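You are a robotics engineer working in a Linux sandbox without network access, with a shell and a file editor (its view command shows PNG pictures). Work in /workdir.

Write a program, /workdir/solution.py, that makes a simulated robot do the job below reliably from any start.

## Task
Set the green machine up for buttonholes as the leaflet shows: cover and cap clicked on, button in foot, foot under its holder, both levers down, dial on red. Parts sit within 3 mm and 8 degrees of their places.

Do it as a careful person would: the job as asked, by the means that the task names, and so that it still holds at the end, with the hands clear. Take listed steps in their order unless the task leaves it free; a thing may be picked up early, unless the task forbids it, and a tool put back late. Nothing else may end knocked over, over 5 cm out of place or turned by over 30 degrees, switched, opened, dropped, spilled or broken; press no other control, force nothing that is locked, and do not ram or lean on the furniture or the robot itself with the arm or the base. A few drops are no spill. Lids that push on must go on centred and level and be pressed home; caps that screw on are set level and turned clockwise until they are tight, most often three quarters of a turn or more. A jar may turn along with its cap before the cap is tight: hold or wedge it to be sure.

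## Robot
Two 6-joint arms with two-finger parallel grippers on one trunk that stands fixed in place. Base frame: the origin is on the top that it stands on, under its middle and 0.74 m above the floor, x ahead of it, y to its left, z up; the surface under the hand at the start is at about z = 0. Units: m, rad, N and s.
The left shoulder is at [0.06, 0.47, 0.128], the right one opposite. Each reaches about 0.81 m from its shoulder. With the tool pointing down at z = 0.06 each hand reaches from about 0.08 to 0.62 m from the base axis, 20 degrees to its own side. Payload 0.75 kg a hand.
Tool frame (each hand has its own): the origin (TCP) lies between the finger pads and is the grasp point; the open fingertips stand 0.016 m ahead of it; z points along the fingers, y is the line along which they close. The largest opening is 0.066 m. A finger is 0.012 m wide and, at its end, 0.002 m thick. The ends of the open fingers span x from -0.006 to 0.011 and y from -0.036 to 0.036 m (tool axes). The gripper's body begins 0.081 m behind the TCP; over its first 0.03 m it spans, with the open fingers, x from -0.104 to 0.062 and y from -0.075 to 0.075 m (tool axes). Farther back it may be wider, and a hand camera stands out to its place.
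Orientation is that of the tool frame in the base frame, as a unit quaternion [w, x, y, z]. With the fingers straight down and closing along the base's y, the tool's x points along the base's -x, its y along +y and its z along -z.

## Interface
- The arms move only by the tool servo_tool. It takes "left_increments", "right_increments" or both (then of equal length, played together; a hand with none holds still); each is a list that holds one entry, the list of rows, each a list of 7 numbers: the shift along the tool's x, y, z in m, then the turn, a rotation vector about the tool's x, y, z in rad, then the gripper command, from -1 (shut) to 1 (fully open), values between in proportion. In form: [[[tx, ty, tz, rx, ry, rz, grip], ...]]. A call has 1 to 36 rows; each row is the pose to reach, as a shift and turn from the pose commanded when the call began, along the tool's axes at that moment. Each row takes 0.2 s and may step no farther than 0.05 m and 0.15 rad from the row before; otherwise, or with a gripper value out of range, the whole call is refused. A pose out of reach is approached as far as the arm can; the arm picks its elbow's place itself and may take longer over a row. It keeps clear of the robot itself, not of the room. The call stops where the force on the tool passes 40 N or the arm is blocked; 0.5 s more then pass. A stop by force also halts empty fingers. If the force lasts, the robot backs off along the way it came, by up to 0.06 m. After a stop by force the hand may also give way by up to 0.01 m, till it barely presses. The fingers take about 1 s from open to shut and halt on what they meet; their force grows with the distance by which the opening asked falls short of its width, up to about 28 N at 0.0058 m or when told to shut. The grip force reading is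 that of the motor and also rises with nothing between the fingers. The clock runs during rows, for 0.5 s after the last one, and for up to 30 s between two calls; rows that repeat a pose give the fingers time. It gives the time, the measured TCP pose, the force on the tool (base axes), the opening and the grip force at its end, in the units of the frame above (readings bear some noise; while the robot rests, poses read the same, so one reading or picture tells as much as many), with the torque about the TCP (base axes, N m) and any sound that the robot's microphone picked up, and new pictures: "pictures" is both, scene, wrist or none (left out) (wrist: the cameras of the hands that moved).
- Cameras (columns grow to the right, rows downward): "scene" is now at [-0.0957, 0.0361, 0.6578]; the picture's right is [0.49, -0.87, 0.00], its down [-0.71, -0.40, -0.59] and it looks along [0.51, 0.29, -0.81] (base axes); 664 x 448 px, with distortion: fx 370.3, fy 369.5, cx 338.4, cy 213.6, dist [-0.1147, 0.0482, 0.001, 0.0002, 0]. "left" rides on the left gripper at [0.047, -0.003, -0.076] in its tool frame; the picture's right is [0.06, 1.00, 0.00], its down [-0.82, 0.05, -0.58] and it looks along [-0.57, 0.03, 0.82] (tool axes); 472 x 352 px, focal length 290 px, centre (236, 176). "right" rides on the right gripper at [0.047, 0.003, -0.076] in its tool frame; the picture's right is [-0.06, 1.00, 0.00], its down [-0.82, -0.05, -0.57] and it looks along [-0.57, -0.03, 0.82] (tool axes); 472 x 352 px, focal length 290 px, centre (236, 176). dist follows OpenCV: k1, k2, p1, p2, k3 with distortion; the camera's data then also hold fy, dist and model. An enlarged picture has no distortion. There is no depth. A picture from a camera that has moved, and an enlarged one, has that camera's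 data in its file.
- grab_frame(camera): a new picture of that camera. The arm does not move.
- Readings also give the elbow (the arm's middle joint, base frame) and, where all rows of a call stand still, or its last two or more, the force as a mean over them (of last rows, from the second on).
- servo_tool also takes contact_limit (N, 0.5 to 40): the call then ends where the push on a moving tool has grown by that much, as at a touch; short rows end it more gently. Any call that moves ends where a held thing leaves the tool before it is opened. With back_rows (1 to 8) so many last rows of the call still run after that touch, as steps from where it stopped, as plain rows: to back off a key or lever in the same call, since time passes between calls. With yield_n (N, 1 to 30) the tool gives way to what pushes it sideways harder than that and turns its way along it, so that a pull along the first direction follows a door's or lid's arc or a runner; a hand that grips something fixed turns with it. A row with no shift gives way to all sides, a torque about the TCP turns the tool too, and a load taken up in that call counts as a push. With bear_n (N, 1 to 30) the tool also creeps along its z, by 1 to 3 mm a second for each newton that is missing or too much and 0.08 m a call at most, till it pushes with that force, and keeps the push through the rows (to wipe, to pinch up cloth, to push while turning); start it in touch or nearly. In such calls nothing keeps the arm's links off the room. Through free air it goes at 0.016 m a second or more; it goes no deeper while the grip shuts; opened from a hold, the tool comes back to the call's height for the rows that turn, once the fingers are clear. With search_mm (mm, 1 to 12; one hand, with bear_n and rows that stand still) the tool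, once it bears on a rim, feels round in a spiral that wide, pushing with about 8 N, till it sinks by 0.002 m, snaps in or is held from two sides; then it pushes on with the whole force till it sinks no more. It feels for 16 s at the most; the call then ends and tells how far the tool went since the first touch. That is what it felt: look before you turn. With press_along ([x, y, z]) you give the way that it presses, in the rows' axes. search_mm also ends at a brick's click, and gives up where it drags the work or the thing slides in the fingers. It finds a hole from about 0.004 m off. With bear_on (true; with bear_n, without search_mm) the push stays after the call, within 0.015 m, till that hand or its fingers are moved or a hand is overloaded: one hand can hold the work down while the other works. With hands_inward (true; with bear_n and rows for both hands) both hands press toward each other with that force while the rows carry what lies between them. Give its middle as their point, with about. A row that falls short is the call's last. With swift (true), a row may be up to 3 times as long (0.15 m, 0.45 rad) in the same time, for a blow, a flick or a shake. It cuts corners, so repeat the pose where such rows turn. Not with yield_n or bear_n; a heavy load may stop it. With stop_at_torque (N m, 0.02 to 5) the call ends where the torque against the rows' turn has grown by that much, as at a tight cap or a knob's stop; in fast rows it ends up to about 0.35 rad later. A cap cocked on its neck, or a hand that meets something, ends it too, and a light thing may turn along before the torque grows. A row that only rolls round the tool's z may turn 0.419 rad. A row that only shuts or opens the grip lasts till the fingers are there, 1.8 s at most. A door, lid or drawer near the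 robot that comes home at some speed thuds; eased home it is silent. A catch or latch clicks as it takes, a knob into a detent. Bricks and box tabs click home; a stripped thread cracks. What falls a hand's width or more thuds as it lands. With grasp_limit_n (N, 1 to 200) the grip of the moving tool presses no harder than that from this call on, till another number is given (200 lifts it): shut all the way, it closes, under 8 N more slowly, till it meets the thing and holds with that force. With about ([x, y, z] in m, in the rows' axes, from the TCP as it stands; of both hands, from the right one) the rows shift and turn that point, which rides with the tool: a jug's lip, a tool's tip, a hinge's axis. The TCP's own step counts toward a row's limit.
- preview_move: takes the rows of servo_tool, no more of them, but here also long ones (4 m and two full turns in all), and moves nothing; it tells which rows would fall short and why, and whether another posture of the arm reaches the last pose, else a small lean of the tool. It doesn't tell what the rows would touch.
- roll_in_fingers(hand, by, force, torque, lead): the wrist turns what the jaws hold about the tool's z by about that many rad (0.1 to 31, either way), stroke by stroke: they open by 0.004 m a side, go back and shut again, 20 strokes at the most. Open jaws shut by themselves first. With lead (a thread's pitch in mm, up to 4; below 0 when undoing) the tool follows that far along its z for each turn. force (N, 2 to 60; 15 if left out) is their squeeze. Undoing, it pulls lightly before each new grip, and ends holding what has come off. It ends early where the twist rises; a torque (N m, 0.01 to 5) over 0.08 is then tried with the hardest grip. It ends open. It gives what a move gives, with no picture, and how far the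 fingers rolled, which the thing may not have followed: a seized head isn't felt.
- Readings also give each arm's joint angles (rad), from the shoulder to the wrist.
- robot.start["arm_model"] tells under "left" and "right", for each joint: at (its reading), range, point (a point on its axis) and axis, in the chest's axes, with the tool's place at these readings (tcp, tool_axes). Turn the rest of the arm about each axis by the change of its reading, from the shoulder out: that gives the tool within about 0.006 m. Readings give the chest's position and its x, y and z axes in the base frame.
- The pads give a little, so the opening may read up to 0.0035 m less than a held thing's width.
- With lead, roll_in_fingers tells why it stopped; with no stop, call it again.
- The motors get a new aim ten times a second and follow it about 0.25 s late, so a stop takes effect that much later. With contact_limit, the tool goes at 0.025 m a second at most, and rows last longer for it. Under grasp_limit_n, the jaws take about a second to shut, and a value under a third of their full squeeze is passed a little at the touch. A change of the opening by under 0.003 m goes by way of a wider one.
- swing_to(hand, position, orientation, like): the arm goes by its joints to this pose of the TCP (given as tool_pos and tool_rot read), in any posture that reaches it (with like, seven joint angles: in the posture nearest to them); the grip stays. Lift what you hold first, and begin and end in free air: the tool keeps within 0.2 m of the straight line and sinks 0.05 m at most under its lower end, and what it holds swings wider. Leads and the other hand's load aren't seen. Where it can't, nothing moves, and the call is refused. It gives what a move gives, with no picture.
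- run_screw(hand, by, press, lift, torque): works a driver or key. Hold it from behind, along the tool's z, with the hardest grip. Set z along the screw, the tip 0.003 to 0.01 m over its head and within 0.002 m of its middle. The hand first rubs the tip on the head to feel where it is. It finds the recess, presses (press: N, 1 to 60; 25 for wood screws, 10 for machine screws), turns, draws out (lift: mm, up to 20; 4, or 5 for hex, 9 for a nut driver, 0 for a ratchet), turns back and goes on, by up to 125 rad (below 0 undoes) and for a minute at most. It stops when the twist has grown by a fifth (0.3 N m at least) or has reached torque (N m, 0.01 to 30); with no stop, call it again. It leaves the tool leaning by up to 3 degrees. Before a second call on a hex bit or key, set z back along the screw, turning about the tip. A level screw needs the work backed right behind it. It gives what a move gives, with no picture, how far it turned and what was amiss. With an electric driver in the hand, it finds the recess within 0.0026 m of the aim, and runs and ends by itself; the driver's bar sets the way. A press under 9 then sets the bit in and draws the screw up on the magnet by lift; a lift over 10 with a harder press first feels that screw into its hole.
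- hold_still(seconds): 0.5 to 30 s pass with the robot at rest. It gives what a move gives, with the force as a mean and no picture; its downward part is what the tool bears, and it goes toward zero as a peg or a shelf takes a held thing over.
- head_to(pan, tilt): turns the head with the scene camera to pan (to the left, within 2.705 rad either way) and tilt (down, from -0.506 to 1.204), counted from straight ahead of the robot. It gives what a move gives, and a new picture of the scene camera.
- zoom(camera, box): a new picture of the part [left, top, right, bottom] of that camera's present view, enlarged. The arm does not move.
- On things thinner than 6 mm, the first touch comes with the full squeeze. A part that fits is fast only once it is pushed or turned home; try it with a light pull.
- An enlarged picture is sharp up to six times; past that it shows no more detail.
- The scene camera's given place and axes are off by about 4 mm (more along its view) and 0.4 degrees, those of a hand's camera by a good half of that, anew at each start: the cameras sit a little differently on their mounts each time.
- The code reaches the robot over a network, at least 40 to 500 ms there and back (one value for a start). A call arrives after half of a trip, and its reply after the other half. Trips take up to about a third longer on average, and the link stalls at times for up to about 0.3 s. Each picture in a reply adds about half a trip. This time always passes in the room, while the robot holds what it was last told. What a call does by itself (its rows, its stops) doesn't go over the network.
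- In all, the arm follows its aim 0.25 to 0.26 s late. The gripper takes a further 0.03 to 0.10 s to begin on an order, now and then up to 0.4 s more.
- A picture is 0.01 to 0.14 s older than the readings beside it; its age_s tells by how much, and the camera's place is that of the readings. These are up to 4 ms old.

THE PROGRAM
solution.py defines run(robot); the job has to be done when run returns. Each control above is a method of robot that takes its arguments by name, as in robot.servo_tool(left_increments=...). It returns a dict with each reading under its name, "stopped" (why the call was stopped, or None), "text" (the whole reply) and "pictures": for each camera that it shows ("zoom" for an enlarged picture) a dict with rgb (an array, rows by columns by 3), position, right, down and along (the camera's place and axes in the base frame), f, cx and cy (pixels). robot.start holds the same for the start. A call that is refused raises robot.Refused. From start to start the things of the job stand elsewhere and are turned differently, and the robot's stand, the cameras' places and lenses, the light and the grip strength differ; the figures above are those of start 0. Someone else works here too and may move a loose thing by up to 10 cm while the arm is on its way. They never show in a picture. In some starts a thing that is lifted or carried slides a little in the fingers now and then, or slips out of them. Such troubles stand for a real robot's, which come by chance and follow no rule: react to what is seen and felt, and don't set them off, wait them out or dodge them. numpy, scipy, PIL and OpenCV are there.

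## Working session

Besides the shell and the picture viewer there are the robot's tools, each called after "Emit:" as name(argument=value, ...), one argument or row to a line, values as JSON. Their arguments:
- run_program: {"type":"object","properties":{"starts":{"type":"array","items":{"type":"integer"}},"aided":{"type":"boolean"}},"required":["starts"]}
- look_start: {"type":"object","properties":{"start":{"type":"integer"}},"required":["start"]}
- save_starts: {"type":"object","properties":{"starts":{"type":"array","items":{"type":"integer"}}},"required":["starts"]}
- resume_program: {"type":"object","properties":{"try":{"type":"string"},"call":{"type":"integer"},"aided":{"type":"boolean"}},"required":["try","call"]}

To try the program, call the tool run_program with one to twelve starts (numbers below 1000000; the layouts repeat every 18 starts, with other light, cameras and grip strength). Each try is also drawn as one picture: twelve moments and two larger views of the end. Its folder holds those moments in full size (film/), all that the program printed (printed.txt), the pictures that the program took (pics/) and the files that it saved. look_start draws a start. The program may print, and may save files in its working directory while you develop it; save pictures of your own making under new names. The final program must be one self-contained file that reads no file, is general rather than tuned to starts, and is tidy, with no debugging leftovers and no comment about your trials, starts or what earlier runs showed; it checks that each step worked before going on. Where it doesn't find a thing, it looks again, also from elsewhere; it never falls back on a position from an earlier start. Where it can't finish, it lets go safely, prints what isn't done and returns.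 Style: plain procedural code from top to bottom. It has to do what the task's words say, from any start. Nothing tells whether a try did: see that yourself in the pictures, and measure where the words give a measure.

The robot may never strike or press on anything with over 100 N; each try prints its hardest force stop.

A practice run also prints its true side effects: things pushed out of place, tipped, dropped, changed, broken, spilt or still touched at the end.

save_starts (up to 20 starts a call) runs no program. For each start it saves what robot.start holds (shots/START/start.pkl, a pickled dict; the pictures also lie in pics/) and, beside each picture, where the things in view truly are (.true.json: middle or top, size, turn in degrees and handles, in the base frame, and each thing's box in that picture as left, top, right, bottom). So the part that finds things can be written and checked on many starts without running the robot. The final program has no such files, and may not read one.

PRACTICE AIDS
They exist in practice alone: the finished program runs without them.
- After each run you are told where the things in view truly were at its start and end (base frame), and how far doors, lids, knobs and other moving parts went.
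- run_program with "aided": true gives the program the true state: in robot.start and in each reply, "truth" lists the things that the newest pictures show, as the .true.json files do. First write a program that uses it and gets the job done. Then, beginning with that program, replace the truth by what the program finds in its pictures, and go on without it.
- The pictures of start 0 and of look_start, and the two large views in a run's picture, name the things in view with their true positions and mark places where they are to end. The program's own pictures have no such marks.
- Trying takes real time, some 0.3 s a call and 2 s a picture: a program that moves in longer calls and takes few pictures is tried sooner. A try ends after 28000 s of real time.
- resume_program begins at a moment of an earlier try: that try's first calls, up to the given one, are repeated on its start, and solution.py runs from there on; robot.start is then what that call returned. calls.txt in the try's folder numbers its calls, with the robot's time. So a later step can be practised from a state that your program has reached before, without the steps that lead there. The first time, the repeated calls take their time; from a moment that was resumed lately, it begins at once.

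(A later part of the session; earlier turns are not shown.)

```bash
cd /workdir && cat src/a_geom.py src/c_kin.py src/g_bulk.py src/h_move.py
```

```text
"""Sets the green sewing machine up for buttonholes, in the order of its leaflet.

Every thing is known by a small model of its edges. Fitting these models to the pictures tells
where the things are, where the hand truly is and how a part lies in the fingers.
Shapes are given in mm, all else in m and rad; poses are 4 x 4 matrices.
"""
import re

import cv2
import numpy as np
from scipy.spatial.transform import Rotation

MM = 0.001
DEG = np.pi / 180
X, Y, Z = np.eye(3)


# ---------------------------------------------------------------- poses

def unit(v):
    v = np.asarray(v, float)
    return v / np.maximum(np.linalg.norm(v, axis=-1, keepdims=True), 1e-12)


def pose(place=(0, 0, 0), turn=(0, 0, 0)):
    """The pose with this place and this turn (a matrix or a rotation vector)."""
    turn = np.asarray(turn, float)
    T = np.eye(4)
    T[:3, :3] = turn if turn.ndim == 2 else cv2.Rodrigues(turn)[0]
    T[:3, 3] = place
    return T


def inv(T):
    return pose(-T[:3, :3].T @ T[:3, 3], T[:3, :3].T)


def apply(T, points):
    return np.asarray(points, float) @ T[:3, :3].T + T[:3, 3]


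def turn_of(T):
    return Rotation.from_matrix(T[:3, :3]).as_rotvec()


def yaw_of(T):
    return np.arctan2(T[1, 0] - T[0, 1], T[0, 0] + T[1, 1])


def wrap(angle):
    return (angle + np.pi) % (2 * np.pi) - np.pi


def shifted(T, by):
    return pose(by) @ T


def turned(T, by, about):
    return pose(about, by) @ pose(-np.asarray(about)) @ T


def tool_axes(heading, lean=0.0):
    """Fingers down, the hand's camera facing heading, the fingertips leant that way by lean."""
    return (pose(turn=Z * heading) @ pose(turn=-Y * lean))[:3, :3] @ np.diag([-1.0, 1.0, -1.0])


# ---------------------------------------------------------------- the arms' geometry

UPPER_ARM, FOREARM, HAND, ELBOW_SET = 0.30585, 0.3, 0.1997, 0.1959
JOINT_LOW = np.array([-3.054, -1.815, 0.30, -3.054, -1.832, -3.054])
JOINT_HIGH = np.array([3.054, 1.221, 3.106, 3.054, 2.199, 3.054])
SHOULDER = {'left': np.array([0.06, 0.47, 0.128]), 'right': np.array([0.06, -0.47, 0.128])}
MIRROR = {'left': np.array([-1, 1, 1, -1, 1, -1]), 'right': np.ones(6)}
OTHER = {'left': 'right', 'right': 'left'}


def links(hand, q):
    """The frames of the six joints (each turns about its z or y) and, last, of the tool.
    Two more numbers after the angles shift the whole arm along x and y."""
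    frames = [pose(SHOULDER[hand] + np.r_[q[6:], 0, 0, 0][:3], Z * q[0])]
    elbow = UPPER_ARM * np.array([np.sin(ELBOW_SET), 0, np.cos(ELBOW_SET)])
    for place, turn in ((0, Y * q[1]), (elbow, Y * q[2]), (0, Z * q[3]), (Z * FOREARM, Y * q[4]), (0, Z * q[5])):
        frames.append(frames[-1] @ pose(place, turn))
    return frames + [frames[-1] @ pose(Z * HAND)]


def joint_twists(hand, q):
    """How the tool moves with each joint: columns of shift (at the base's origin) and turn."""
    frames = links(hand, q)[:6]
    axes = [frame[:3, k] for frame, k in zip(frames, (2, 1, 1, 2, 1, 2))]
    return np.array([np.r_[np.cross(frame[:3, 3], axis), axis] for frame, axis in zip(frames, axes)]).T


def joints_for(hand, T):
    """The joint angles for a tool pose, elbow up and wrist bent forward; None if it is too far."""
    wrist = T[:3, 3] - HAND * T[:3, 2] - SHOULDER[hand]
    out, far = np.hypot(wrist[0], wrist[1]), np.linalg.norm(wrist)
    cosine = (far ** 2 - UPPER_ARM ** 2 - FOREARM ** 2) / (2 * UPPER_ARM * FOREARM)
    if abs(cosine) > 1:
        return None
    bend = np.arccos(cosine)
    upper = np.arctan2(out, wrist[2]) - np.arctan2(FOREARM * np.sin(bend), UPPER_ARM + FOREARM * cosine)
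    q = [np.arctan2(wrist[1], wrist[0]), upper - ELBOW_SET, bend + ELBOW_SET]
    R = (pose(turn=Z * q[0]) @ pose(turn=Y * (q[1] + q[2])))[:3, :3].T @ T[:3, :3]
    return np.array(q + [np.arctan2(R[1, 2], R[0, 2]), np.arccos(np.clip(R[2, 2], -1, 1)), np.arctan2(R[2, 1], -R[2, 0])])


# ---------------------------------------------------------------- the robot's bulk
# It is made of balls: rows of centre and radius.

TIP = np.array([3.5, 0, 16]) * MM
WIDEST = 0.066


def finger_section(depth, gap, side):
    """A finger's least and greatest x and y, that many mm from its tip."""
    inner, outer = gap / MM / 2 + 0.098 * depth, gap / MM / 2 + min(2.8 + 0.39 * depth, 23)
    return (-1.3 - 0.36 * min(depth, 50), 8.3 + 0.21 * depth + 0.45 * np.clip(depth - 32, 0, 28)), (side * inner, side * outer)


def fingers(gap):
    """The fingers' edges as the hand's camera sees them, and their hulls."""
    edges, hulls = [], []
    for side in (1, -1):
        ((back, front), (inner, outer)), (x, y) = finger_section(0, gap, side), finger_section(30, gap, side)
        edges += [line((front, outer, 16), (x[1], y[1], -14), -X, ANY, DARK, 2), line((back, inner, 16), (x[0], y[0], -14), side * Y, ANY, DARK, 2),
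                  line((back, inner, 16), (front, inner, 16), side * Y, ANY, DARK, 0.8)]
        hulls.append(np.array([(x, y, 16 - d) for d in (0, 32) for x in finger_section(d, gap, side)[0]
                               for y in finger_section(d, gap, side)[1]] + [(-22, inner + side * 6, -46)]) * MM)
        hulls.append(np.array([(x, inner + side * y, z) for x, z in ((15, -16), (-14, -16), (-22, -50), (31, -44), (28, -62))
                               for y in (-z * 0.098 + 1, 15)]) * MM)
        hulls.append(np.array([(x, inner + side * y, z) for x, z in ((20, -44), (-22, -44), (28, -62)) for y in (15, 60)]) * MM)
    return {**model(edges), 'hulls': hulls}


def box_balls(low, high, radius):
    """Small balls along a box's edges and over its faces."""
    low, high = low + 0.7 * radius, np.maximum(high - 0.7 * radius, low + 0.7 * radius)
    steps = [np.linspace(a, b, int(np.ceil((b - a) / (2.2 * radius))) + 1) for a, b in zip(low, high)]
    points = np.array(np.meshgrid(*steps)).reshape(3, -1).T
    points = points[((points == low) | (points == high)).any(1)]
    return np.column_stack([points, np.full(len(points), radius)])


def finger_balls(gap):
    rows = []
    for side in (1, -1):
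        for depth in (1.4, 3.5, 6.5, 10, 14, 19, 25, 32, 40, 50, 62, 74):
            (back, front), (inner, outer) = finger_section(depth, gap, side)
            radius = abs(outer - inner) / 2
            rows += [(x, (inner + outer) / 2, 16 - depth, radius) for x in np.linspace(back + 0.8 * radius, front - 0.8 * radius, 4)]
    return np.array(rows) * MM


def part_balls(name):
    """Balls that stand for a held part."""
    rows = [box_balls(low, high, np.clip((high - low).min() / 1.4, 1.5 * MM, 3 * MM)) for low, high in SHAPES[name]['boxes']]
    for x, y, radius, low, high in SHAPES[name]['drums']:
        size = min(radius, (high - low) / 2, 4 * MM)
        heights = np.linspace(low + size, high - size, int((high - low) / size / 2) + 1)
        rows.append([(x + a, y + b, z, size) for z in heights for a, b, _ in around(12 if radius > size else 1, radius - size, 0)])
    return np.vstack(rows)


BODY = np.vstack([box_balls(*b, radius * MM) for b, radius in (
    (box((-14, 30), (-75, 75), (-92, -64)), 8), (box((-25, 28), (-30, 30), (-135, -90)), 10), (box((28, 62), (-9, 9), (-111, -76)), 6),
    (box((-108, -55), (-23, 23), (-138, -95)), 7), (box((-55, -25), (-15, 15), (-138, -115)), 8))]
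    + [[(0, 0, -z * MM, 0.037) for z in (150, 175, 200)]])


# The robot itself keeps these balls of the hand off the middle of the arm's base.
GUARD = np.array([(0, 33, -35, 146), (0, -33, -35, 146), (0, 43, -99, 160), (0, -43, -99, 160), (-66, 0, -103, 134)]) * MM


def moved_balls(T, balls):
    return np.column_stack([apply(T, balls[:, :3]), balls[:, 3:]])


def arm_balls(hand, q):
    """The upper arm and the forearm."""
    frames = links(hand, q)
    shoulder, elbow, wrist = (frames[k][:3, 3] for k in (1, 2, 4))
    points = np.vstack([np.linspace(shoulder, elbow, 7)[2:], np.linspace(elbow, wrist, 10)[1:]])
    return np.column_stack([points, np.r_[np.full(4, 0.055), 0.06, 0.05, 0.05, np.full(7, 0.036)]])


def distances(shape, points):
    """How far each point, given in the shape's frame, lies outside it."""
    out = np.full(len(points), 1.0)
    for low, high in shape['boxes']:
        d = np.maximum(low - points, points - high)
        out = np.minimum(out, np.sqrt((np.maximum(d, 0) ** 2).sum(1)) + np.minimum(d.max(1), 0))
    for x, y, radius, low, high in shape['drums']:
        a, b = np.hypot(points[:, 0] - x, points[:, 1] - y) - radius, np.maximum(low - points[:, 2], points[:, 2] - high)
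        out = np.minimum(out, np.hypot(np.maximum(a, 0), np.maximum(b, 0)) + np.minimum(np.maximum(a, b), 0))
    return out


def room_for(balls, obstacles, table=0.0):
    """How far each ball is from the table and from the obstacles (pairs of shape and pose), up to 0.05 m."""
    room = np.minimum(balls[:, 2] - balls[:, 3] - table, 0.05)
    for shape, T in obstacles:
        if 'bounds' not in shape:
            points = np.vstack(corners(shape))
            shape['bounds'] = points.min(0), points.max(0)
        points = (balls[:, :3] - T[:3, 3]) @ T[:3, :3]
        near = np.maximum(shape['bounds'][0] - points, points - shape['bounds'][1]).max(1) < balls[:, 3] + room
        if near.any():
            room[near] = np.minimum(room[near], distances(shape, points[near]) - balls[near, 3])
    return room


# The robot's own stands; the wall, and the space to the right of the machine, which holds other people's things.
SHAPES['stands'] = model([np.zeros((0, 16))], [box((-150, 0), (435, 505), (0, 70)), box((-150, 0), (-505, -435), (0, 70))],
                         [drum(r, 0, top, (60, y)) for y in (470, -470) for r, top in ((104, 12), (68, 85), (50, 160))]
                         + [drum(48, 0, 45), drum(28, 0, 700)])
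SHAPES['others'] = model([np.zeros((0, 16))], [box((-190, 30), (-430, -245), (0, 20)), box((-55, 220), (-670, -280), (0, 110)),
                                               box((165, 500), (-730, -210), (0, 290)), box((390, 500), (-900, 900), (0, 900))])


# ---------------------------------------------------------------- moving the arms
# An arm has three sets of joint angles: the commanded ones ('aim'), those that its motors read ('q'),
# and the true ones, which lie 'off' the read ones by what its camera has found out.

robot = None
arms = {}
things = {}
sounds = []
done = []

PLAY = np.array([3, 12, 7, 3, 4, 4]) * 0.001
OFF_DOUBT = np.r_[np.array([1.0, 1.2, 1.2, 2.0, 2.0, 2.0]) * DEG, 0.005, 0.005]
MOUNT = {'left': pose(np.array([46.93, -2.88, -75.5]) * MM, np.array([-28.03, -26.43, 83.61]) * DEG),
         'right': pose(np.array([46.92, 2.83, -75.8]) * MM, np.array([-26.85, -28.50, 90.23]) * DEG)}
PARKED = np.array([0, -0.4, 1.5, 0, 1.9, 0])


class Trouble(Exception):
    """A step that did not work."""


def tool_moves(hand, q):
    """How the tool's place and turn change with each joint."""
    twists = joint_twists(hand, q)
    return np.vstack([twists[:3] + np.cross(twists[3:].T, links(hand, q)[-1][:3, 3]).T, twists[3:]])


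def take_readings(reply):
    for hand, arm in arms.items():
        if hand + '_joint angles' in reply:
            q = np.delete(reply[hand + '_joint angles'], 2) * MIRROR[hand]
            T, turn = links(hand, q)[-1], Rotation.from_quat(np.roll(reply[hand + '_tool_rot'], -1)).as_matrix()
            weights = np.repeat([10, 1.3], 3)
            moves = tool_moves(hand, q) * weights[:, None]
            miss = np.r_[reply[hand + '_tool_pos'] - T[:3, 3], turn_of(turn @ T[:3, :3].T)] * weights
            arm['q'] = q + np.linalg.solve(moves.T @ moves + np.eye(6), moves.T @ miss)
            arm['gap'] = reply[hand + '_finger_gap']
    for heard in re.findall('heard: (.*)', reply.get('text') or ''):
        sounds.extend(re.findall('[a-z]+', heard))
    return reply


def sag(q):
    """How far the read angles hang from the commanded ones under the arm's weight, and how its friction grows with it."""
    lever = 0.61 * np.sin(q[1] + ELBOW_SET) + 0.39 * np.sin(q[1] + q[2])
    lever += 0.09 * (np.sin(q[1] + q[2]) * np.cos(q[4]) + np.cos(q[1] + q[2]) * np.cos(q[3]) * np.sin(q[4]))
    return np.array([0, 25 * lever - 3, 2, 0, 1, 0]) * 0.001, np.array([1, 0.33 + abs(lever), 1, 1, 1, 1])


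def lag_of(hand):
    """How far friction holds the read angles back now."""
    hang, growth = sag(arms[hand]['q'])
    return (arms[hand]['q'] - arms[hand]['aim'] - hang) / growth


def aim_for(q, lag):
    hang, growth = sag(q)
    return q - hang - growth * lag


def true_joints(hand, q=None):
    return np.r_[arms[hand]['q'] if q is None else q, 0, 0] + arms[hand]['off']


def tool_pose(hand):
    return links(hand, true_joints(hand))[-1]


def solve(hand, T, spare=0.05):
    """The read angles at which the tool truly has this pose; None if they are out of range."""
    off = arms[hand]['off']
    q = joints_for(hand, shifted(T, -np.r_[off[6:], 0]))
    if q is not None:
        q = q - off[:6]
        if (q > JOINT_LOW + spare).all() and (q < JOINT_HIGH - spare).all() and q[4] > 0.3 and abs(q[3]) < 2.7:
            return q
    return None


def command(hand, aims):
    """Sends the commanded angles row by row. Tells whether the arm was stopped."""
    arm = arms[hand]
    aims = [a + (b - a) * (k + 1) / count for a, b in zip([arm['aim']] + aims, aims)
            for count in [steps_between(hand, a, b, 0.043)] for k in range(count)]
    while aims:
        start, rows = inv(links(hand, arm['aim'])[-1]), []
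        for aim in aims[:36]:
            step = start @ links(hand, aim)[-1]
            rows.append([*step[:3, 3].tolist(), *turn_of(step).tolist(), float(arm['grip'])])
            if np.linalg.norm(rows[-1][3:6]) > 2.6:
                break
        reply = take_readings(robot.servo_tool(**{hand + '_increments': [rows]}))
        arm['aim'], aims = aims[len(rows) - 1], aims[len(rows):]
        stopped = reply['stopped'] or 'out of reach' in reply['text']
        if stopped:
            aim_anew(hand)
        if arm['load'] and arm['grip'] == -1 and arm['gap'] < max(arm['width'] - 0.006, 0.002):
            name, arm['load'] = arm['load'], None
            del things[name]
            raise Trouble('the %s slipped out of the fingers' % name)
        if stopped:
            return True
    return False


def aim_anew(hand):
    """After a stop the commanded pose is not known; this commands the arm to where it is."""
    arm = arms[hand]
    arm['aim'] = aim_for(arm['q'], 0)
    T = links(hand, arm['aim'])[-1]
    try:
        take_readings(robot.swing_to(hand=hand, position=T[:3, 3].tolist(), like=np.insert(arm['aim'] * MIRROR[hand], 2, 0).tolist(),
                                     orientation=np.roll(Rotation.from_matrix(T[:3, :3]).as_quat(), 1).tolist()))
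    except robot.Refused:
        arm['aim'] = arm['q']


def follow(hand, path, learn=True):
    """Leads the read angles along a path; each joint's command runs ahead by what its friction holds it back."""
    arm = arms[hand]
    lag = lag_of(hand)
    turned_at, before, way, aims = arm['q'].copy(), arm['q'], np.zeros(6), []
    busy = np.abs(np.array(path) - before).max(0) > 0.0003
    for q in path:
        new_way = np.where(busy & (np.abs(q - before) > 1e-6), np.sign(q - before), way)
        turned_at = np.where(new_way != way, before, turned_at)
        new_lag = np.where(new_way > 0, arm['behind'], np.where(new_way < 0, arm['ahead'], lag))
        if not aims and np.abs(new_lag - lag).max() > 0.003:
            aims.append(aim_for(before, new_lag))
        before, way, lag = q, new_way, new_lag
        aims.append(aim_for(q, lag))
    stopped = command(hand, aims + aims[-1:])
    if learn and not stopped:
        stuck = (arm['q'] - turned_at) * way < 0.0004
        seen = np.clip(lag_of(hand) - 0.15 * PLAY * way * stuck, -0.05, 0.05)
        arm['behind'] = np.where(way > 0, seen, np.where(way < 0, np.minimum(arm['behind'], seen - 0.5 * PLAY), arm['behind']))
        arm['ahead'] = np.where(way < 0, seen, np.where(way > 0, np.maximum(arm['ahead'], seen + 0.5 * PLAY), arm['ahead']))
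    return stopped


def gap_between(A, B):
    """How far two poses are apart: distance and angle."""
    return np.linalg.norm(A[:3, 3] - B[:3, 3]), np.linalg.norm(turn_of(inv(A) @ B))


def line_to(hand, T, step, start=None):
    """The read angles along a straight line of the tool; None if a part of it is out of range."""
    start = tool_pose(hand) if start is None else start
    far, angle = gap_between(start, T)
    count, turn = int(max(far / step, angle / (4 * step), 0.01)) + 1, turn_of(T @ inv(start))
    path = [solve(hand, shifted(turned(start, turn * k, start[:3, 3]), (T - start)[:3, 3] * k), 0.02) for k in np.arange(count + 1) / count]
    if any(q is None for q in path) or np.abs(np.diff(path, axis=0)).max() > 0.5:
        return None
    return path[1:]


def glide(hand, T, speed=0.05, learn=True):
    path = line_to(hand, T, speed * 0.2)
    if path is None:
        raise Trouble('a straight move is out of reach')
    return follow(hand, path, learn)


def trim(hand, T, point):
    """Corrects a small sideways miss of a point of the tool with the joints that have least friction."""
    arm, now = arms[hand], tool_pose(hand)
    weights, costs = np.array([5, 5, 0.5, 0.1, 0.1, 0.15]), np.array([0.6, 30, 30, 0.15, 0.15, 0.15])
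    moves = tool_moves(hand, true_joints(hand))
    moves[:3] += np.cross(moves[3:].T, now[:3, :3] @ point).T
    moves *= weights[:, None]
    miss = np.r_[apply(T - now, point), turn_of(T @ inv(now))] * weights
    step = np.linalg.solve(moves.T @ moves + np.diag(costs ** 2), moves.T @ miss)
    way, lag, before = np.sign(step) * (np.abs(step) > 0.0005), lag_of(hand), arm['q']
    slack = lag - np.where(way > 0, np.minimum(arm['behind'], lag), np.where(way < 0, np.maximum(arm['ahead'], lag), lag))
    command(hand, [arm['aim'] + step * np.abs(way) + slack] * 2)
    seen = lag_of(hand) - 0.2 * PLAY * way * ((arm['q'] - before) * way < 0.0004)
    arm['behind'] = np.where(way > 0, 0.4 * arm['behind'] + 0.6 * seen, arm['behind'])
    arm['ahead'] = np.where(way < 0, 0.4 * arm['ahead'] + 0.6 * seen, arm['ahead'])


def settle(hand, T, within=0.0006, point=TIP, height=0.0015):
    """Brings a point of the tool to its place in free air and corrects what the soft joints leave."""
    for k in range(6):
        miss = apply(T - tool_pose(hand), point)
        if k < 3 and (np.hypot(*miss[:2]) > 0.003 or abs(miss[2]) > height or gap_between(tool_pose(hand), T)[1] > 1.5 * DEG):
            if glide(hand, T):
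                raise Trouble('the hand met something')
        elif within < np.hypot(*miss[:2]) < 0.005:
            trim(hand, T, point)
        else:
            break


def dip_step(hand, point, depth):
    """The turn of the shoulder alone that lowers a point of the tool by depth, and how far it takes it sideways."""
    twist = joint_twists(hand, true_joints(hand))[:, 1]
    motion = twist[:3] + np.cross(twist[3:], apply(tool_pose(hand), point))
    return np.eye(6)[1] * depth / -motion[2], motion * (1, 1, 0) * depth / -motion[2]


def dip(hand, point, depth):
    """Lowers the tool a little with one joint, which keeps its line best."""
    step, count = dip_step(hand, point, depth)[0], int(depth / 0.002) + 1
    return follow(hand, [arms[hand]['q'] + step * (k + 1) / count for k in range(count)], learn=False)


def set_gap(hand, gap):
    arms[hand]['grip'] = float(np.clip(2 * gap / WIDEST - 1, -1, 1))
    command(hand, [arms[hand]['aim']])


# ---------------------------------------------------------------- finding a free way

def hand_balls(hand, gap=None):
    arm = arms[hand]
    rows = [BODY, finger_balls(arm['gap'] if gap is None else gap)]
    return np.vstack(rows + ([moved_balls(arm['hold'], part_balls(arm['load']))] if arm['load'] else []))


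def obstacles(but=()):
    held = [arm['load'] for arm in arms.values()]
    return [(SHAPES[name], T) for name, T in things.items() if name not in but and name not in held]


def off_segment(points, a, b):
    share = np.clip((points - a) @ (b - a) / ((b - a) @ (b - a)), 0, 1)
    return np.linalg.norm(points - a - np.outer(share, b - a), axis=1)


def room_at(hand, q, balls, around_it, table=0.0):
    """How far each ball of the hand, and last the arm as a whole, is from anything else."""
    frames = links(hand, true_joints(hand, q))
    shoulder, elbow, wrist = (frames[k][:3, 3] for k in (1, 2, 4))
    balls = moved_balls(frames[-1], balls)
    arm = arm_balls(hand, true_joints(hand, q))
    room = room_for(np.vstack([balls, arm[3:]]), around_it, table)
    body = balls[balls[:, 3] < 0.03]
    own = min((off_segment(body[:, :3], shoulder, elbow) - body[:, 3]).min() - 0.03,
              (off_segment(body[:, :3], elbow, wrist + 0.2 * (elbow - wrist)) - body[:, 3]).min() - 0.02,
              (np.linalg.norm(apply(links(hand, q)[-1], GUARD[:, :3]) - SHOULDER[hand] + 0.09 * Z, axis=1) - GUARD[:, 3]).min())
    return np.r_[room[:len(balls)], min(room[len(balls):].min(), own)]


def steps_between(hand, a, b, step):
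    middle = links(hand, (a + b) / 2)[-1]
    far, angle = np.add(gap_between(links(hand, a)[-1], middle), gap_between(middle, links(hand, b)[-1]))
    return int(max(far / step, angle / (3.3 * step), np.abs(b - a).max() / (4 * step))) + 1


def route(hand, goal, margin=0.022):
    """Waypoints of joint angles that lead to the goal clear of everything."""
    start, balls, around_it = arms[hand]['q'], hand_balls(hand), obstacles()
    ends = [(links(hand, q)[-1], room_at(hand, q, balls, around_it).min()) for q in (start, goal)]

    def free(a, b):
        count = steps_between(hand, a, b, 0.015)
        for k in sorted(range(1, count + 1), key=lambda k: -(k & -k)):
            q = a + (b - a) * k / count
            T = links(hand, q)[-1]
            need = min([margin] + [room - 0.002 + 0.12 * np.dot(gap_between(T, end), (1, 0.15)) for end, room in ends])
            if room_at(hand, q, balls, around_it).min() < need:
                return False
        return True

    def retreats(end):
        T, ways = links(hand, true_joints(hand, end))[-1], [[end]]
        for direction in (Z, -T[:3, 2], unit(Z - T[:3, 2])):
            way = [end]
            for far in (0.03, 0.06, 0.1, 0.15, 0.21):
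                q = solve(hand, shifted(T, far * direction))
                if q is None or np.abs(q - way[-1]).max() > 0.8 or not free(way[-1], q):
                    break
                way = way + [q]
                ways.append(way)
        return ways

    def shortened(way):
        short = []
        while len(way) > 1:
            way = way[next((i for i in range(len(way) - 1, 1, -1) if free(way[0], way[i])), 1):]
            short.append(way[0])
        return short

    if free(start, goal):
        return [goal]
    trees, chance = [retreats(start), retreats(goal)], np.random.default_rng(0)
    for out, back in sorted(((a, b) for a in trees[0] for b in trees[1]), key=lambda pair: len(pair[0] + pair[1]))[1:]:
        if free(out[-1], back[-1]):
            return shortened(out + back[::-1])
    low, high = np.minimum(start, goal), np.maximum(start, goal)
    for k in range(1500):
        wide = 0.3 + k / 600
        q = chance.uniform(np.maximum(low - wide, np.maximum(JOINT_LOW + 0.05, [-9, -9, -9, -2.7, 0.3, -9])), np.minimum(high + wide, JOINT_HIGH - 0.05))
        mine, other = (min(tree, key=lambda way: np.abs(way[-1] - q).sum()) for tree in (trees[k % 2], trees[1 - k % 2]))
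        q = mine[-1] + (q - mine[-1]) * min(1, chance.choice([0.15, 0.4, 1.0]) / np.abs(q - mine[-1]).max())
        if free(mine[-1], q):
            trees[k % 2].append(mine + [q])
            if free(q, other[-1]):
                return shortened((mine + [q] + other[::-1])[::-1 if k % 2 else 1])
    raise Trouble('no free way for the %s arm' % hand)


def travel(hand, goal):
    """Moves the arm through free air to these read angles."""
    step = 0.028 if arms[hand]['load'] else 0.036
    way = [arms[hand]['q']] + route(hand, goal)
    marks = np.cumsum([0] + [steps_between(hand, a, b, step) for a, b in zip(way, way[1:])])
    shares = np.r_[0.4, np.arange(1.1, marks[-1] - 1.2), marks[-1] - 0.7, marks[-1] - 0.2, marks[-1]] if marks[-1] > 2 else np.arange(1, 4) * marks[-1] / 3
    if follow(hand, list(np.array([np.interp(shares, marks, angles) for angles in np.transpose(way)]).T)):
        raise Trouble('the %s arm was stopped on its way' % hand)
    if np.abs(arms[hand]['q'] - goal).max() > 0.08:
        aim_anew(hand)
        raise Trouble('the %s arm fell short of its goal' % hand)


def park(hand):
    if np.abs(arms[hand]['q'] - PARKED).max() > 0.1:
        travel(hand, PARKED)


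def go(hand, T):
    """Moves the tool through free air to a pose, once the other arm is out of the way."""
    other, goal = OTHER[hand], solve(hand, T, 0.02)
    if goal is None:
        raise Trouble('a pose is out of reach')
    if abs(tool_pose(other)[1, 3]) < 0.3 or abs(links(other, arms[other]['q'])[4][1, 3]) < 0.3:
        park(other)
    travel(hand, goal)
```

```bash
cd /workdir && cat src/i_look.py src/j_plan.py
```

```text
# ---------------------------------------------------------------- looking

def aim_view(hand, view):
    arm = arms[hand]
    view['camera'] = tool_pose(hand) @ arm['mount']
    view['screens'] = obstacles(('stands', 'others'))
    if arm['load']:
        view['screens'].append((SHAPES[arm['load']], tool_pose(hand) @ arm['hold']))


def hand_view(hand, picture=None):
    """A picture of the hand's camera, with the fingers masked."""
    view = make_view(picture or take_readings(robot.grab_frame(camera=hand))['pictures'][hand], np.eye(4))
    aim_view(hand, view)
    view['mask'] = covered(view, [(fingers(arms[hand]['gap']), tool_pose(hand))])
    return view


def start_up(given):
    """Takes the first readings and finds how each hand's camera sits, from the fingers that it sees."""
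    global robot
    robot = given
    things.clear()
    things['stands'] = np.eye(4)
    done.clear()
    for hand in OTHER:
        arms[hand] = {'off': np.zeros(8), 'doubt': np.diag(OFF_DOUBT ** 2), 'behind': -PLAY, 'ahead': PLAY, 'load': None}
    take_readings(robot.start)
    for hand, arm in arms.items():
        arm.update(aim=arm['q'], seen_at=arm['q'], grip=min(1.0, 2 * arm['gap'] / WIDEST - 1), mount=MOUNT[hand])
        view = make_view(robot.start['pictures'].get(hand) or robot.grab_frame(camera=hand)['pictures'][hand], MOUNT[hand])
        T, met = fit(view, fingers(arm['gap']), np.eye(4), freedoms(MOUNT[hand][:3, 3], 0.002, 0.004), 14)[:2]
        if met > 0.6:
            arm['mount'] = inv(T) @ MOUNT[hand]


def sight(hand, view, name, own=np.zeros((6, 0)), least=0.5, turns=0):
    """Fits a thing that may be off by its own freedoms, and turned any way if turns are to be tried.
    If it shows, both its pose and the arm's true angles are put right."""
    arm, shape, T = arms[hand], SHAPES[name], things[name]
    middle = outline(view, shape, T)[0]
    if len(middle) < 10:
        return 0.0
    since = min(np.abs(arm['q'] - arm['seen_at']).max(), 1.0)
    for drift in [0.04 + 0.12 * since] + [0.7] * (name == 'machine'):
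        root = np.linalg.cholesky(arm['doubt'] + np.diag((OFF_DOUBT * drift) ** 2))
        free = np.hstack([-np.hstack([joint_twists(hand, true_joints(hand)), np.eye(6)[:, :2]]) @ root, own])
        reach = np.clip(3 * np.linalg.norm(pixel_motion(view, middle.mean(0, keepdims=True), free)[0], 2), 10, 110)
        found, met, x, doubt = fit(view, shape, T, free, reach, spread(view, shape, T, free), 4)
        if turns and met > 0.2:
            T = T @ pose(turn=Z * yaw_of(inv(found) @ best_turn(view, shape, found, turns)[0]))
            found, met, x, doubt = refine([view], shape, T, free, x)
        if met >= least:
            seen = inv(view['camera']) @ found
            arm.update(off=arm['off'] + root @ x[:8], doubt=root @ doubt[:8, :8] @ root.T, seen_at=arm['q'])
            things[name] = displaced(T, own @ x[8:])
            nudge(hand, things[name] @ inv(seen) @ inv(arm['mount']))
            aim_view(hand, view)
            break
    return met


def nudge(hand, T):
    """Takes this for the tool's true pose."""
    for _ in range(2):
        now = tool_pose(hand)
        miss = np.r_[(T - now)[:3, 3], turn_of(T @ inv(now))]
        arms[hand]['off'] = arms[hand]['off'] + np.r_[np.linalg.solve(tool_moves(hand, true_joints(hand)), miss), 0, 0]


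def scene_view(pan=0.45, tilt=0.98):
    picture = take_readings(robot.head_to(pan=pan, tilt=tilt))['pictures']['scene']
    return make_view(picture, camera_of(picture))


def enlarged(wide, place, f=1150):
    """The part of the scene camera's view round a place, enlarged."""
    size = np.array(wide['rgb'].shape[1::-1])
    part = np.round(size * wide['f'] / f)
    low = np.clip(project(wide, place) - part / 2, 0, size - part).astype(int)
    picture = robot.zoom(camera='scene', box=[*low.tolist(), *(low + part).astype(int).tolist()])['pictures']['zoom']
    return make_view(picture, camera_of(picture))


def table_view(wide, more=()):
    return stitched(wide, [enlarged(wide, (x, y, 0)) for x, y in ((0.12, 0.1), (0.14, 0.38), (0.38, 0.14), (0.38, 0.42))] + list(more))


def find_fixtures():
    """Finds the machine and the leaflet. Gives a sharp view of the table."""
    for pan, tilt in ((0.45, 0.98), (0.3, 0.85), (0.6, 0.8)):
        wide = scene_view(pan, tilt)
        machine, met = seek_fixture(wide, 'machine', (0.2, 0.46), (-0.1, 0.21))
        if met > 0.45:
            break
    else:
        raise Trouble('the machine was not found')
    view = table_view(wide, [enlarged(wide, apply(machine, (0.06, -0.075, 0.15)), 950)])
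    things['machine'] = fit(cropped(view, SHAPES['machine'], machine, 30), SHAPES['machine'], machine, level_freedoms(machine, 0.004, 0.02), 16)[0]
    things['others'] = things['machine']
    things.update({name: things['machine'] @ control_pose(name, 0) for name in ('lifter', 'trip', 'dial')})
    wide.update(mask=covered(wide, [(SHAPES['machine'], things['machine'])], 2), cache={})
    leaflet, met = seek_fixture(wide, 'leaflet', (0.45, 0.71), (0.1, 0.46), LEAFLET_SLANT)
    if met > 0.45:
        things['leaflet'] = leaflet
    return view


def loose_parts():
    return [name for name in PARTS if name not in done and name not in [arm['load'] for arm in arms.values()]]


def stands_on(upper, lower):
    return upper != lower and distances(SHAPES[lower], apply(inv(things[lower]), things[upper][None, :3, 3] + 0.001 * Z))[0] < 0.004


def find_parts(view, names, allowed=on_table):
    """Seeks these parts all over a view."""
    for name in names:
        T, met = seek(view, name, {other: T for other, T in things.items() if other not in ('stands', 'others')}, allowed)
        if met > SURE.get(name, 0.47):
            things[name] = T
    for name in names:
        if name in things and name not in LEVEL and 'cover' in things and stands_on(name, 'cover'):
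            things[name] = pose(on_level(view, project(view, things[name][:3, 3]), 2.5 * MM), things[name][:3, :3])
    if 'felt' in names and 'felt' in things and 'button' in things:
        x, y, _ = (things['felt'] - things['button'])[:3, 3]
        if abs(np.hypot(x, y) - 0.0623) < 0.012:
            things['rest'] = pose(things['felt'][:3, 3] * (1, 1, 0), Z * np.arctan2(-x, y))


def look_at_machine(hand, place, heading, lean):
    """Takes the tool to a pose by the machine (mm, degrees) if it can. Gives the view and whether the machine showed in it."""
    T = things['machine'] @ pose(np.array(place) * MM, tool_axes(heading * DEG, lean * DEG))
    q = solve(hand, T)
    if q is None or room_at(hand, q, hand_balls(hand), obstacles()).min() < 0.01:
        return None, False
    go(hand, T)
    view = hand_view(hand)
    return view, sight(hand, view, 'machine') >= 0.5


def get_bearings(hand):
    """Finds out how the arm's true angles lie off the read ones, by looking at the machine."""
    lookouts = {'left': [((-75, 45, 150), 140, -25), ((-45, 70, 200), -55, 20), ((-75, -10, 140), 180, -40)],
                'right': [((-85, -190, 200), -140, -35), ((-70, -170, 270), 50, 20), ((20, -170, 310), -135, -25)]}
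    if not any([look_at_machine(hand, *lookout)[1] for lookout in lookouts[hand]]):
        raise Trouble('the %s hand did not see the machine' % hand)


def search():
    """Seeks the parts whose places are not known with the hand's camera, behind the machine and all over the table."""
    for lookout in (((116, 88, 300), -45, 15), ((150, 40, 330), -70, 25), ((0, 130, 250), -20, 0), ((0, 300, 250), 0, 0),
                    ((-90, 60, 250), -60, 0), ((-130, 230, 250), -90, 0), ((-70, 400, 250), 30, 0)):
        if missing := [name for name in loose_parts() if name not in things]:
            view = look_at_machine('left', *lookout)[0]
            if view:
                find_parts(view, missing)


def survey():
    """Looks anew where all loose parts are."""
    for hand in OTHER:
        park(hand)
    view = table_view(scene_view())
    for name in loose_parts():
        things.pop(name, None)
    find_parts(view, loose_parts())
    search()


# ---------------------------------------------------------------- choosing grips and places

# Where the fingertips take a part, and how wide it is there (mm).
GRIPS = {'basket': ((0, 0, 8), 35), 'bobbin': ((0, 0, 8.5), 20), 'cover': ((-16.2, 0, 5.5), 26.2), 'cam': ((0, 0, 8.5), 35.4),
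         'spindle': ((0, 0, 14), 26), 'felt': ((0, 0, -0.5), 28), 'reel': ((0, 0, 36), 29.4), 'cap': ((0, 0, 6), 16.2),
         'foot': ((-57, 0, 3.5), 21), 'button': ((0, 0, 0.8), 20)}
SIDES, ENDS, ALL_ROUND = (0, 180), (90, 270), range(0, 360, 20)
OTHER_GRIPS = {'foot': [(SIDES, (-18, 0, 0.8), 21), (SIDES, (26, 0, 0.8), 21), (ENDS, (-57.2, 0, 3.5), 16.3), (ENDS, (62.7, 0, 3.7), 5.5)],
               'cover': [(ENDS, (-16.2, 0, 5), 5.7)], 'spindle': [(ALL_ROUND, (0, 0, 72), 5.4)]}
KEYED = ('basket', 'cover', 'cam', 'foot')
FLAT_SIDED = ('cover', 'foot')

# A part's place on the machine, the heights above it at which it enters and is let go, and from where it comes (mm).
SEATS = {'basket': ((0, 0, FLOOR), 4.4, 0, (-15, 0, 42)), 'bobbin': ((0, 0, FLOOR + 1.5), 12.5, 5.5, (-15, 0, 42)),
         'cover': ((0, 0, BED - 2.6), 2.7, 0, (-25, 0, 22)), 'cam': ((45.2, -96.1, TOP + 0.3), 10, 0, (0, 0, 30)),
         'spindle': ((47, -190, TOP - 12.5), 12.5, 0, (0, 0, 35)), 'felt': ((47, -190, TOP + 8.1), 69.4, 0, (0, 0, 90)),
         'reel': ((47, -190, TOP + 12.1), 65.4, 0, (0, 0, 85)), 'cap': ((47, -190, TOP + 66.1), 11.4, 0, (0, 0, 32)),
         'foot': ((72, 0, BED), 0.5, 0, (0, 65, 5)), 'button': ((121.5, 0, BED + 2.9), 3.9, 3.5, (0, 15, 28))}

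# The hands, headings and leans with which a part can be put on the machine, the best first.
AT_WELL = [('left', 180, -35), ('left', 180, -30), ('left', 180, -40)]
ON_TOP = [('right', heading, lean) for lean in (-25, -32) for heading in (-135, -150, -120, -165, -105, 180, -90)]
PLACINGS = {'basket': AT_WELL, 'bobbin': AT_WELL, 'cover': AT_WELL, 'foot': [('left', 180, -42), ('left', 180, -47)],
            'cam': [('left', heading, lean) for lean in (-35, -42) for heading in (120, 135, 105, 150, 90, 165, 75)] + ON_TOP,
            'spindle': ON_TOP, 'felt': ON_TOP, 'reel': ON_TOP, 'cap': ON_TOP,
            'button': [('left', heading, lean) for lean in (-35, -32, -29, -26) for heading in (60, 65, 70, 75, 80)]}
BENEATH = {'bobbin': ['basket'], 'felt': ['spindle'], 'button': ['foot']}
CATCHES = {'cover': 2.5, 'cap': 15}
HOVER, SPARE_GAP = 0.05, 0.013


def seat_of(name):
    return things['machine'] @ pose(np.array(SEATS[name][0]) * MM)


def tip_pose(point, heading, lean):
    """The tool's pose with the lowest part of the fingertips at a point (mm, degrees)."""
    tip = TIP + X * 2.5 * MM * np.clip(lean / 25, -1, 1)
    return pose(np.array(point) * MM, tool_axes(heading * DEG, lean * DEG)) @ pose(-tip)


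def heading_of(T):
    return np.arctan2(-T[0, 1], T[1, 1])


def lean_of(T):
    return np.arctan2(-T[2, 0], -T[2, 2])


def backed(T, by=HOVER):
    return T @ pose(-Z * by)


def leeway(hand, poses, gap, but=()):
    """How much more room than it needs the empty hand has at these poses; the need grows from the fingertips backward."""
    qs = [solve(hand, T, 0.1) for T in poses]
    if any(q is None or q[2] < 0.5 for q in qs) or np.abs(np.diff(qs + qs[:1], axis=0)[:-1]).max(initial=0) > 0.9:
        return -1.0
    balls, around_it = np.vstack([BODY, finger_balls(gap)]), obstacles(but)
    need = np.r_[np.clip(0.14 * (0.01 - balls[:, 2]), 0, 0.01), 0.01]
    return min((room_at(hand, q, balls, around_it, -0.007) - need).min() for q in qs)


def pick_room(hand, name, grasp, width, but=()):
    return leeway(hand, [grasp, backed(grasp, 0.02), backed(grasp), shifted(grasp, 0.03 * Z)], width + SPARE_GAP, (name, *but))


def placings(name):
    """Those of a part's placings for which there is room now."""
    (point, width), (_, entry, release, away), found = GRIPS[name], SEATS[name], []
    for hand, heading, lean in PLACINGS[name]:
        T = seat_of(name) @ tip_pose(point, heading, lean)
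        poses = [shifted(T, things['machine'][:3, :3] @ by * MM) for by in (Z * release, Z * entry, np.array(away))]
        found.append((min(leeway(hand, poses, (width + 4) * MM, [name] + BENEATH.get(name, [])), 0), (hand, heading, lean)))
    least = max(max(room for room, _ in found) - (0.0012 if name == 'button' else 0.004), -0.008)
    return [way for room, way in found if room >= least]


def best_pick(name, place, grips, but=()):
    """Of these grips (hand, heading on the part, lean, point, width), the best at a place; with its worth."""
    best = (-1.0, None)
    for rank, (hand, heading, lean, point, width) in enumerate(grips):
        grasp = place @ tip_pose(point, heading, lean)
        room = pick_room(hand, name, grasp, width * MM, but)
        if room > -0.001:
            q = solve(hand, grasp)
            worth = 1 + min(room, 0.004) * 150 - 0.3 * rank / len(grips) - 0.1 * abs(q[3]) - 0.04 * np.abs(q - arms[hand]['q']).sum()
            pick = {'hand': hand, 'grasp': grasp, 'point': np.array(point) * MM, 'width': width * MM, 'grip': grips[rank]}
            best = max(best, (worth, pick), key=lambda find: find[0])
    return best


def fitting_grips(name):
    """The grips on a part with which it can be put on the machine."""
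    ways = placings(name)
    if not ways:
        raise Trouble('no room to put the %s on the machine' % name)
    if name not in KEYED:
        ways = [(hand, heading, lean) for hand, lean in dict.fromkeys(way[::2] for way in ways) for heading in range(0, 360, 15)]
    return [way + GRIPS[name] for way in ways]


def free_places(name, near):
    """Poses at which a part could stand on the table, clear of the rest, the nearest to a point first."""
    places, around_it = np.mgrid[0.1:0.42:0.03, -0.15:0.46:0.03, 0:1].reshape(3, -1).T, obstacles([name])
    places = places[room_for(np.column_stack([places + 0.005 * Z, np.zeros(len(places))]), around_it, -1) > 0.045]
    for place in places[np.argsort(np.linalg.norm(places - near, axis=1))]:
        for turn in (0, -45, 45, -90, 90) if name in KEYED else (0,):
            T = pose(place, Z * turn * DEG)
            if room_for(moved_balls(T, part_balls(name)), around_it, -1).min() > 0.02:
                yield T


def stand_for(name, hand, hold, width, then):
    """Where a part that is held so can be put down and, if grips are given, be taken again with one of them."""
    near = (0.25, 0.36, 0) if not then else (0.19, -0.03, 0) if 'right' in (hand, then[0][0]) else (0.22, 0.2, 0)
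    for _, T in zip(range(120), free_places(name, near)):
        turns = [T] if name in KEYED else [T @ pose(turn=Z * a * DEG) for a in range(0, 360, 30)]
        room, T = max(((min(pick_room(hand, name, turn @ inv(hold), width), 0.002), turn) for turn in turns), key=lambda find: find[0])
        if room > 0 and (not then or best_pick(name, T, then)[0] > 0.9):
            return T
    return None


def plan_pick(name, then):
    """A grip for a part: one of the wanted ones if it can be had, else one from which they can be reached."""
    pick = best_pick(name, things[name], then)[1]
    if pick:
        return {**pick, 'fits': True}
    for headings, point, width in [(SIDES if name in FLAT_SIDED else ALL_ROUND, *GRIPS[name])] + OTHER_GRIPS.get(name, []):
        for hand in OTHER:
            grips = [(hand, heading, lean, point, width) for lean in (-12, 0, -25, 15, -38, 30) for heading in headings]
            while pick := best_pick(name, things[name], grips)[1]:
                if stand_for(name, hand, inv(pick['grasp']) @ things[name], pick['width'], then) is not None:
                    return {**pick, 'fits': False}
                grips = [grip for grip in grips if grip[2] != pick['grip'][2]]
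    return None
```

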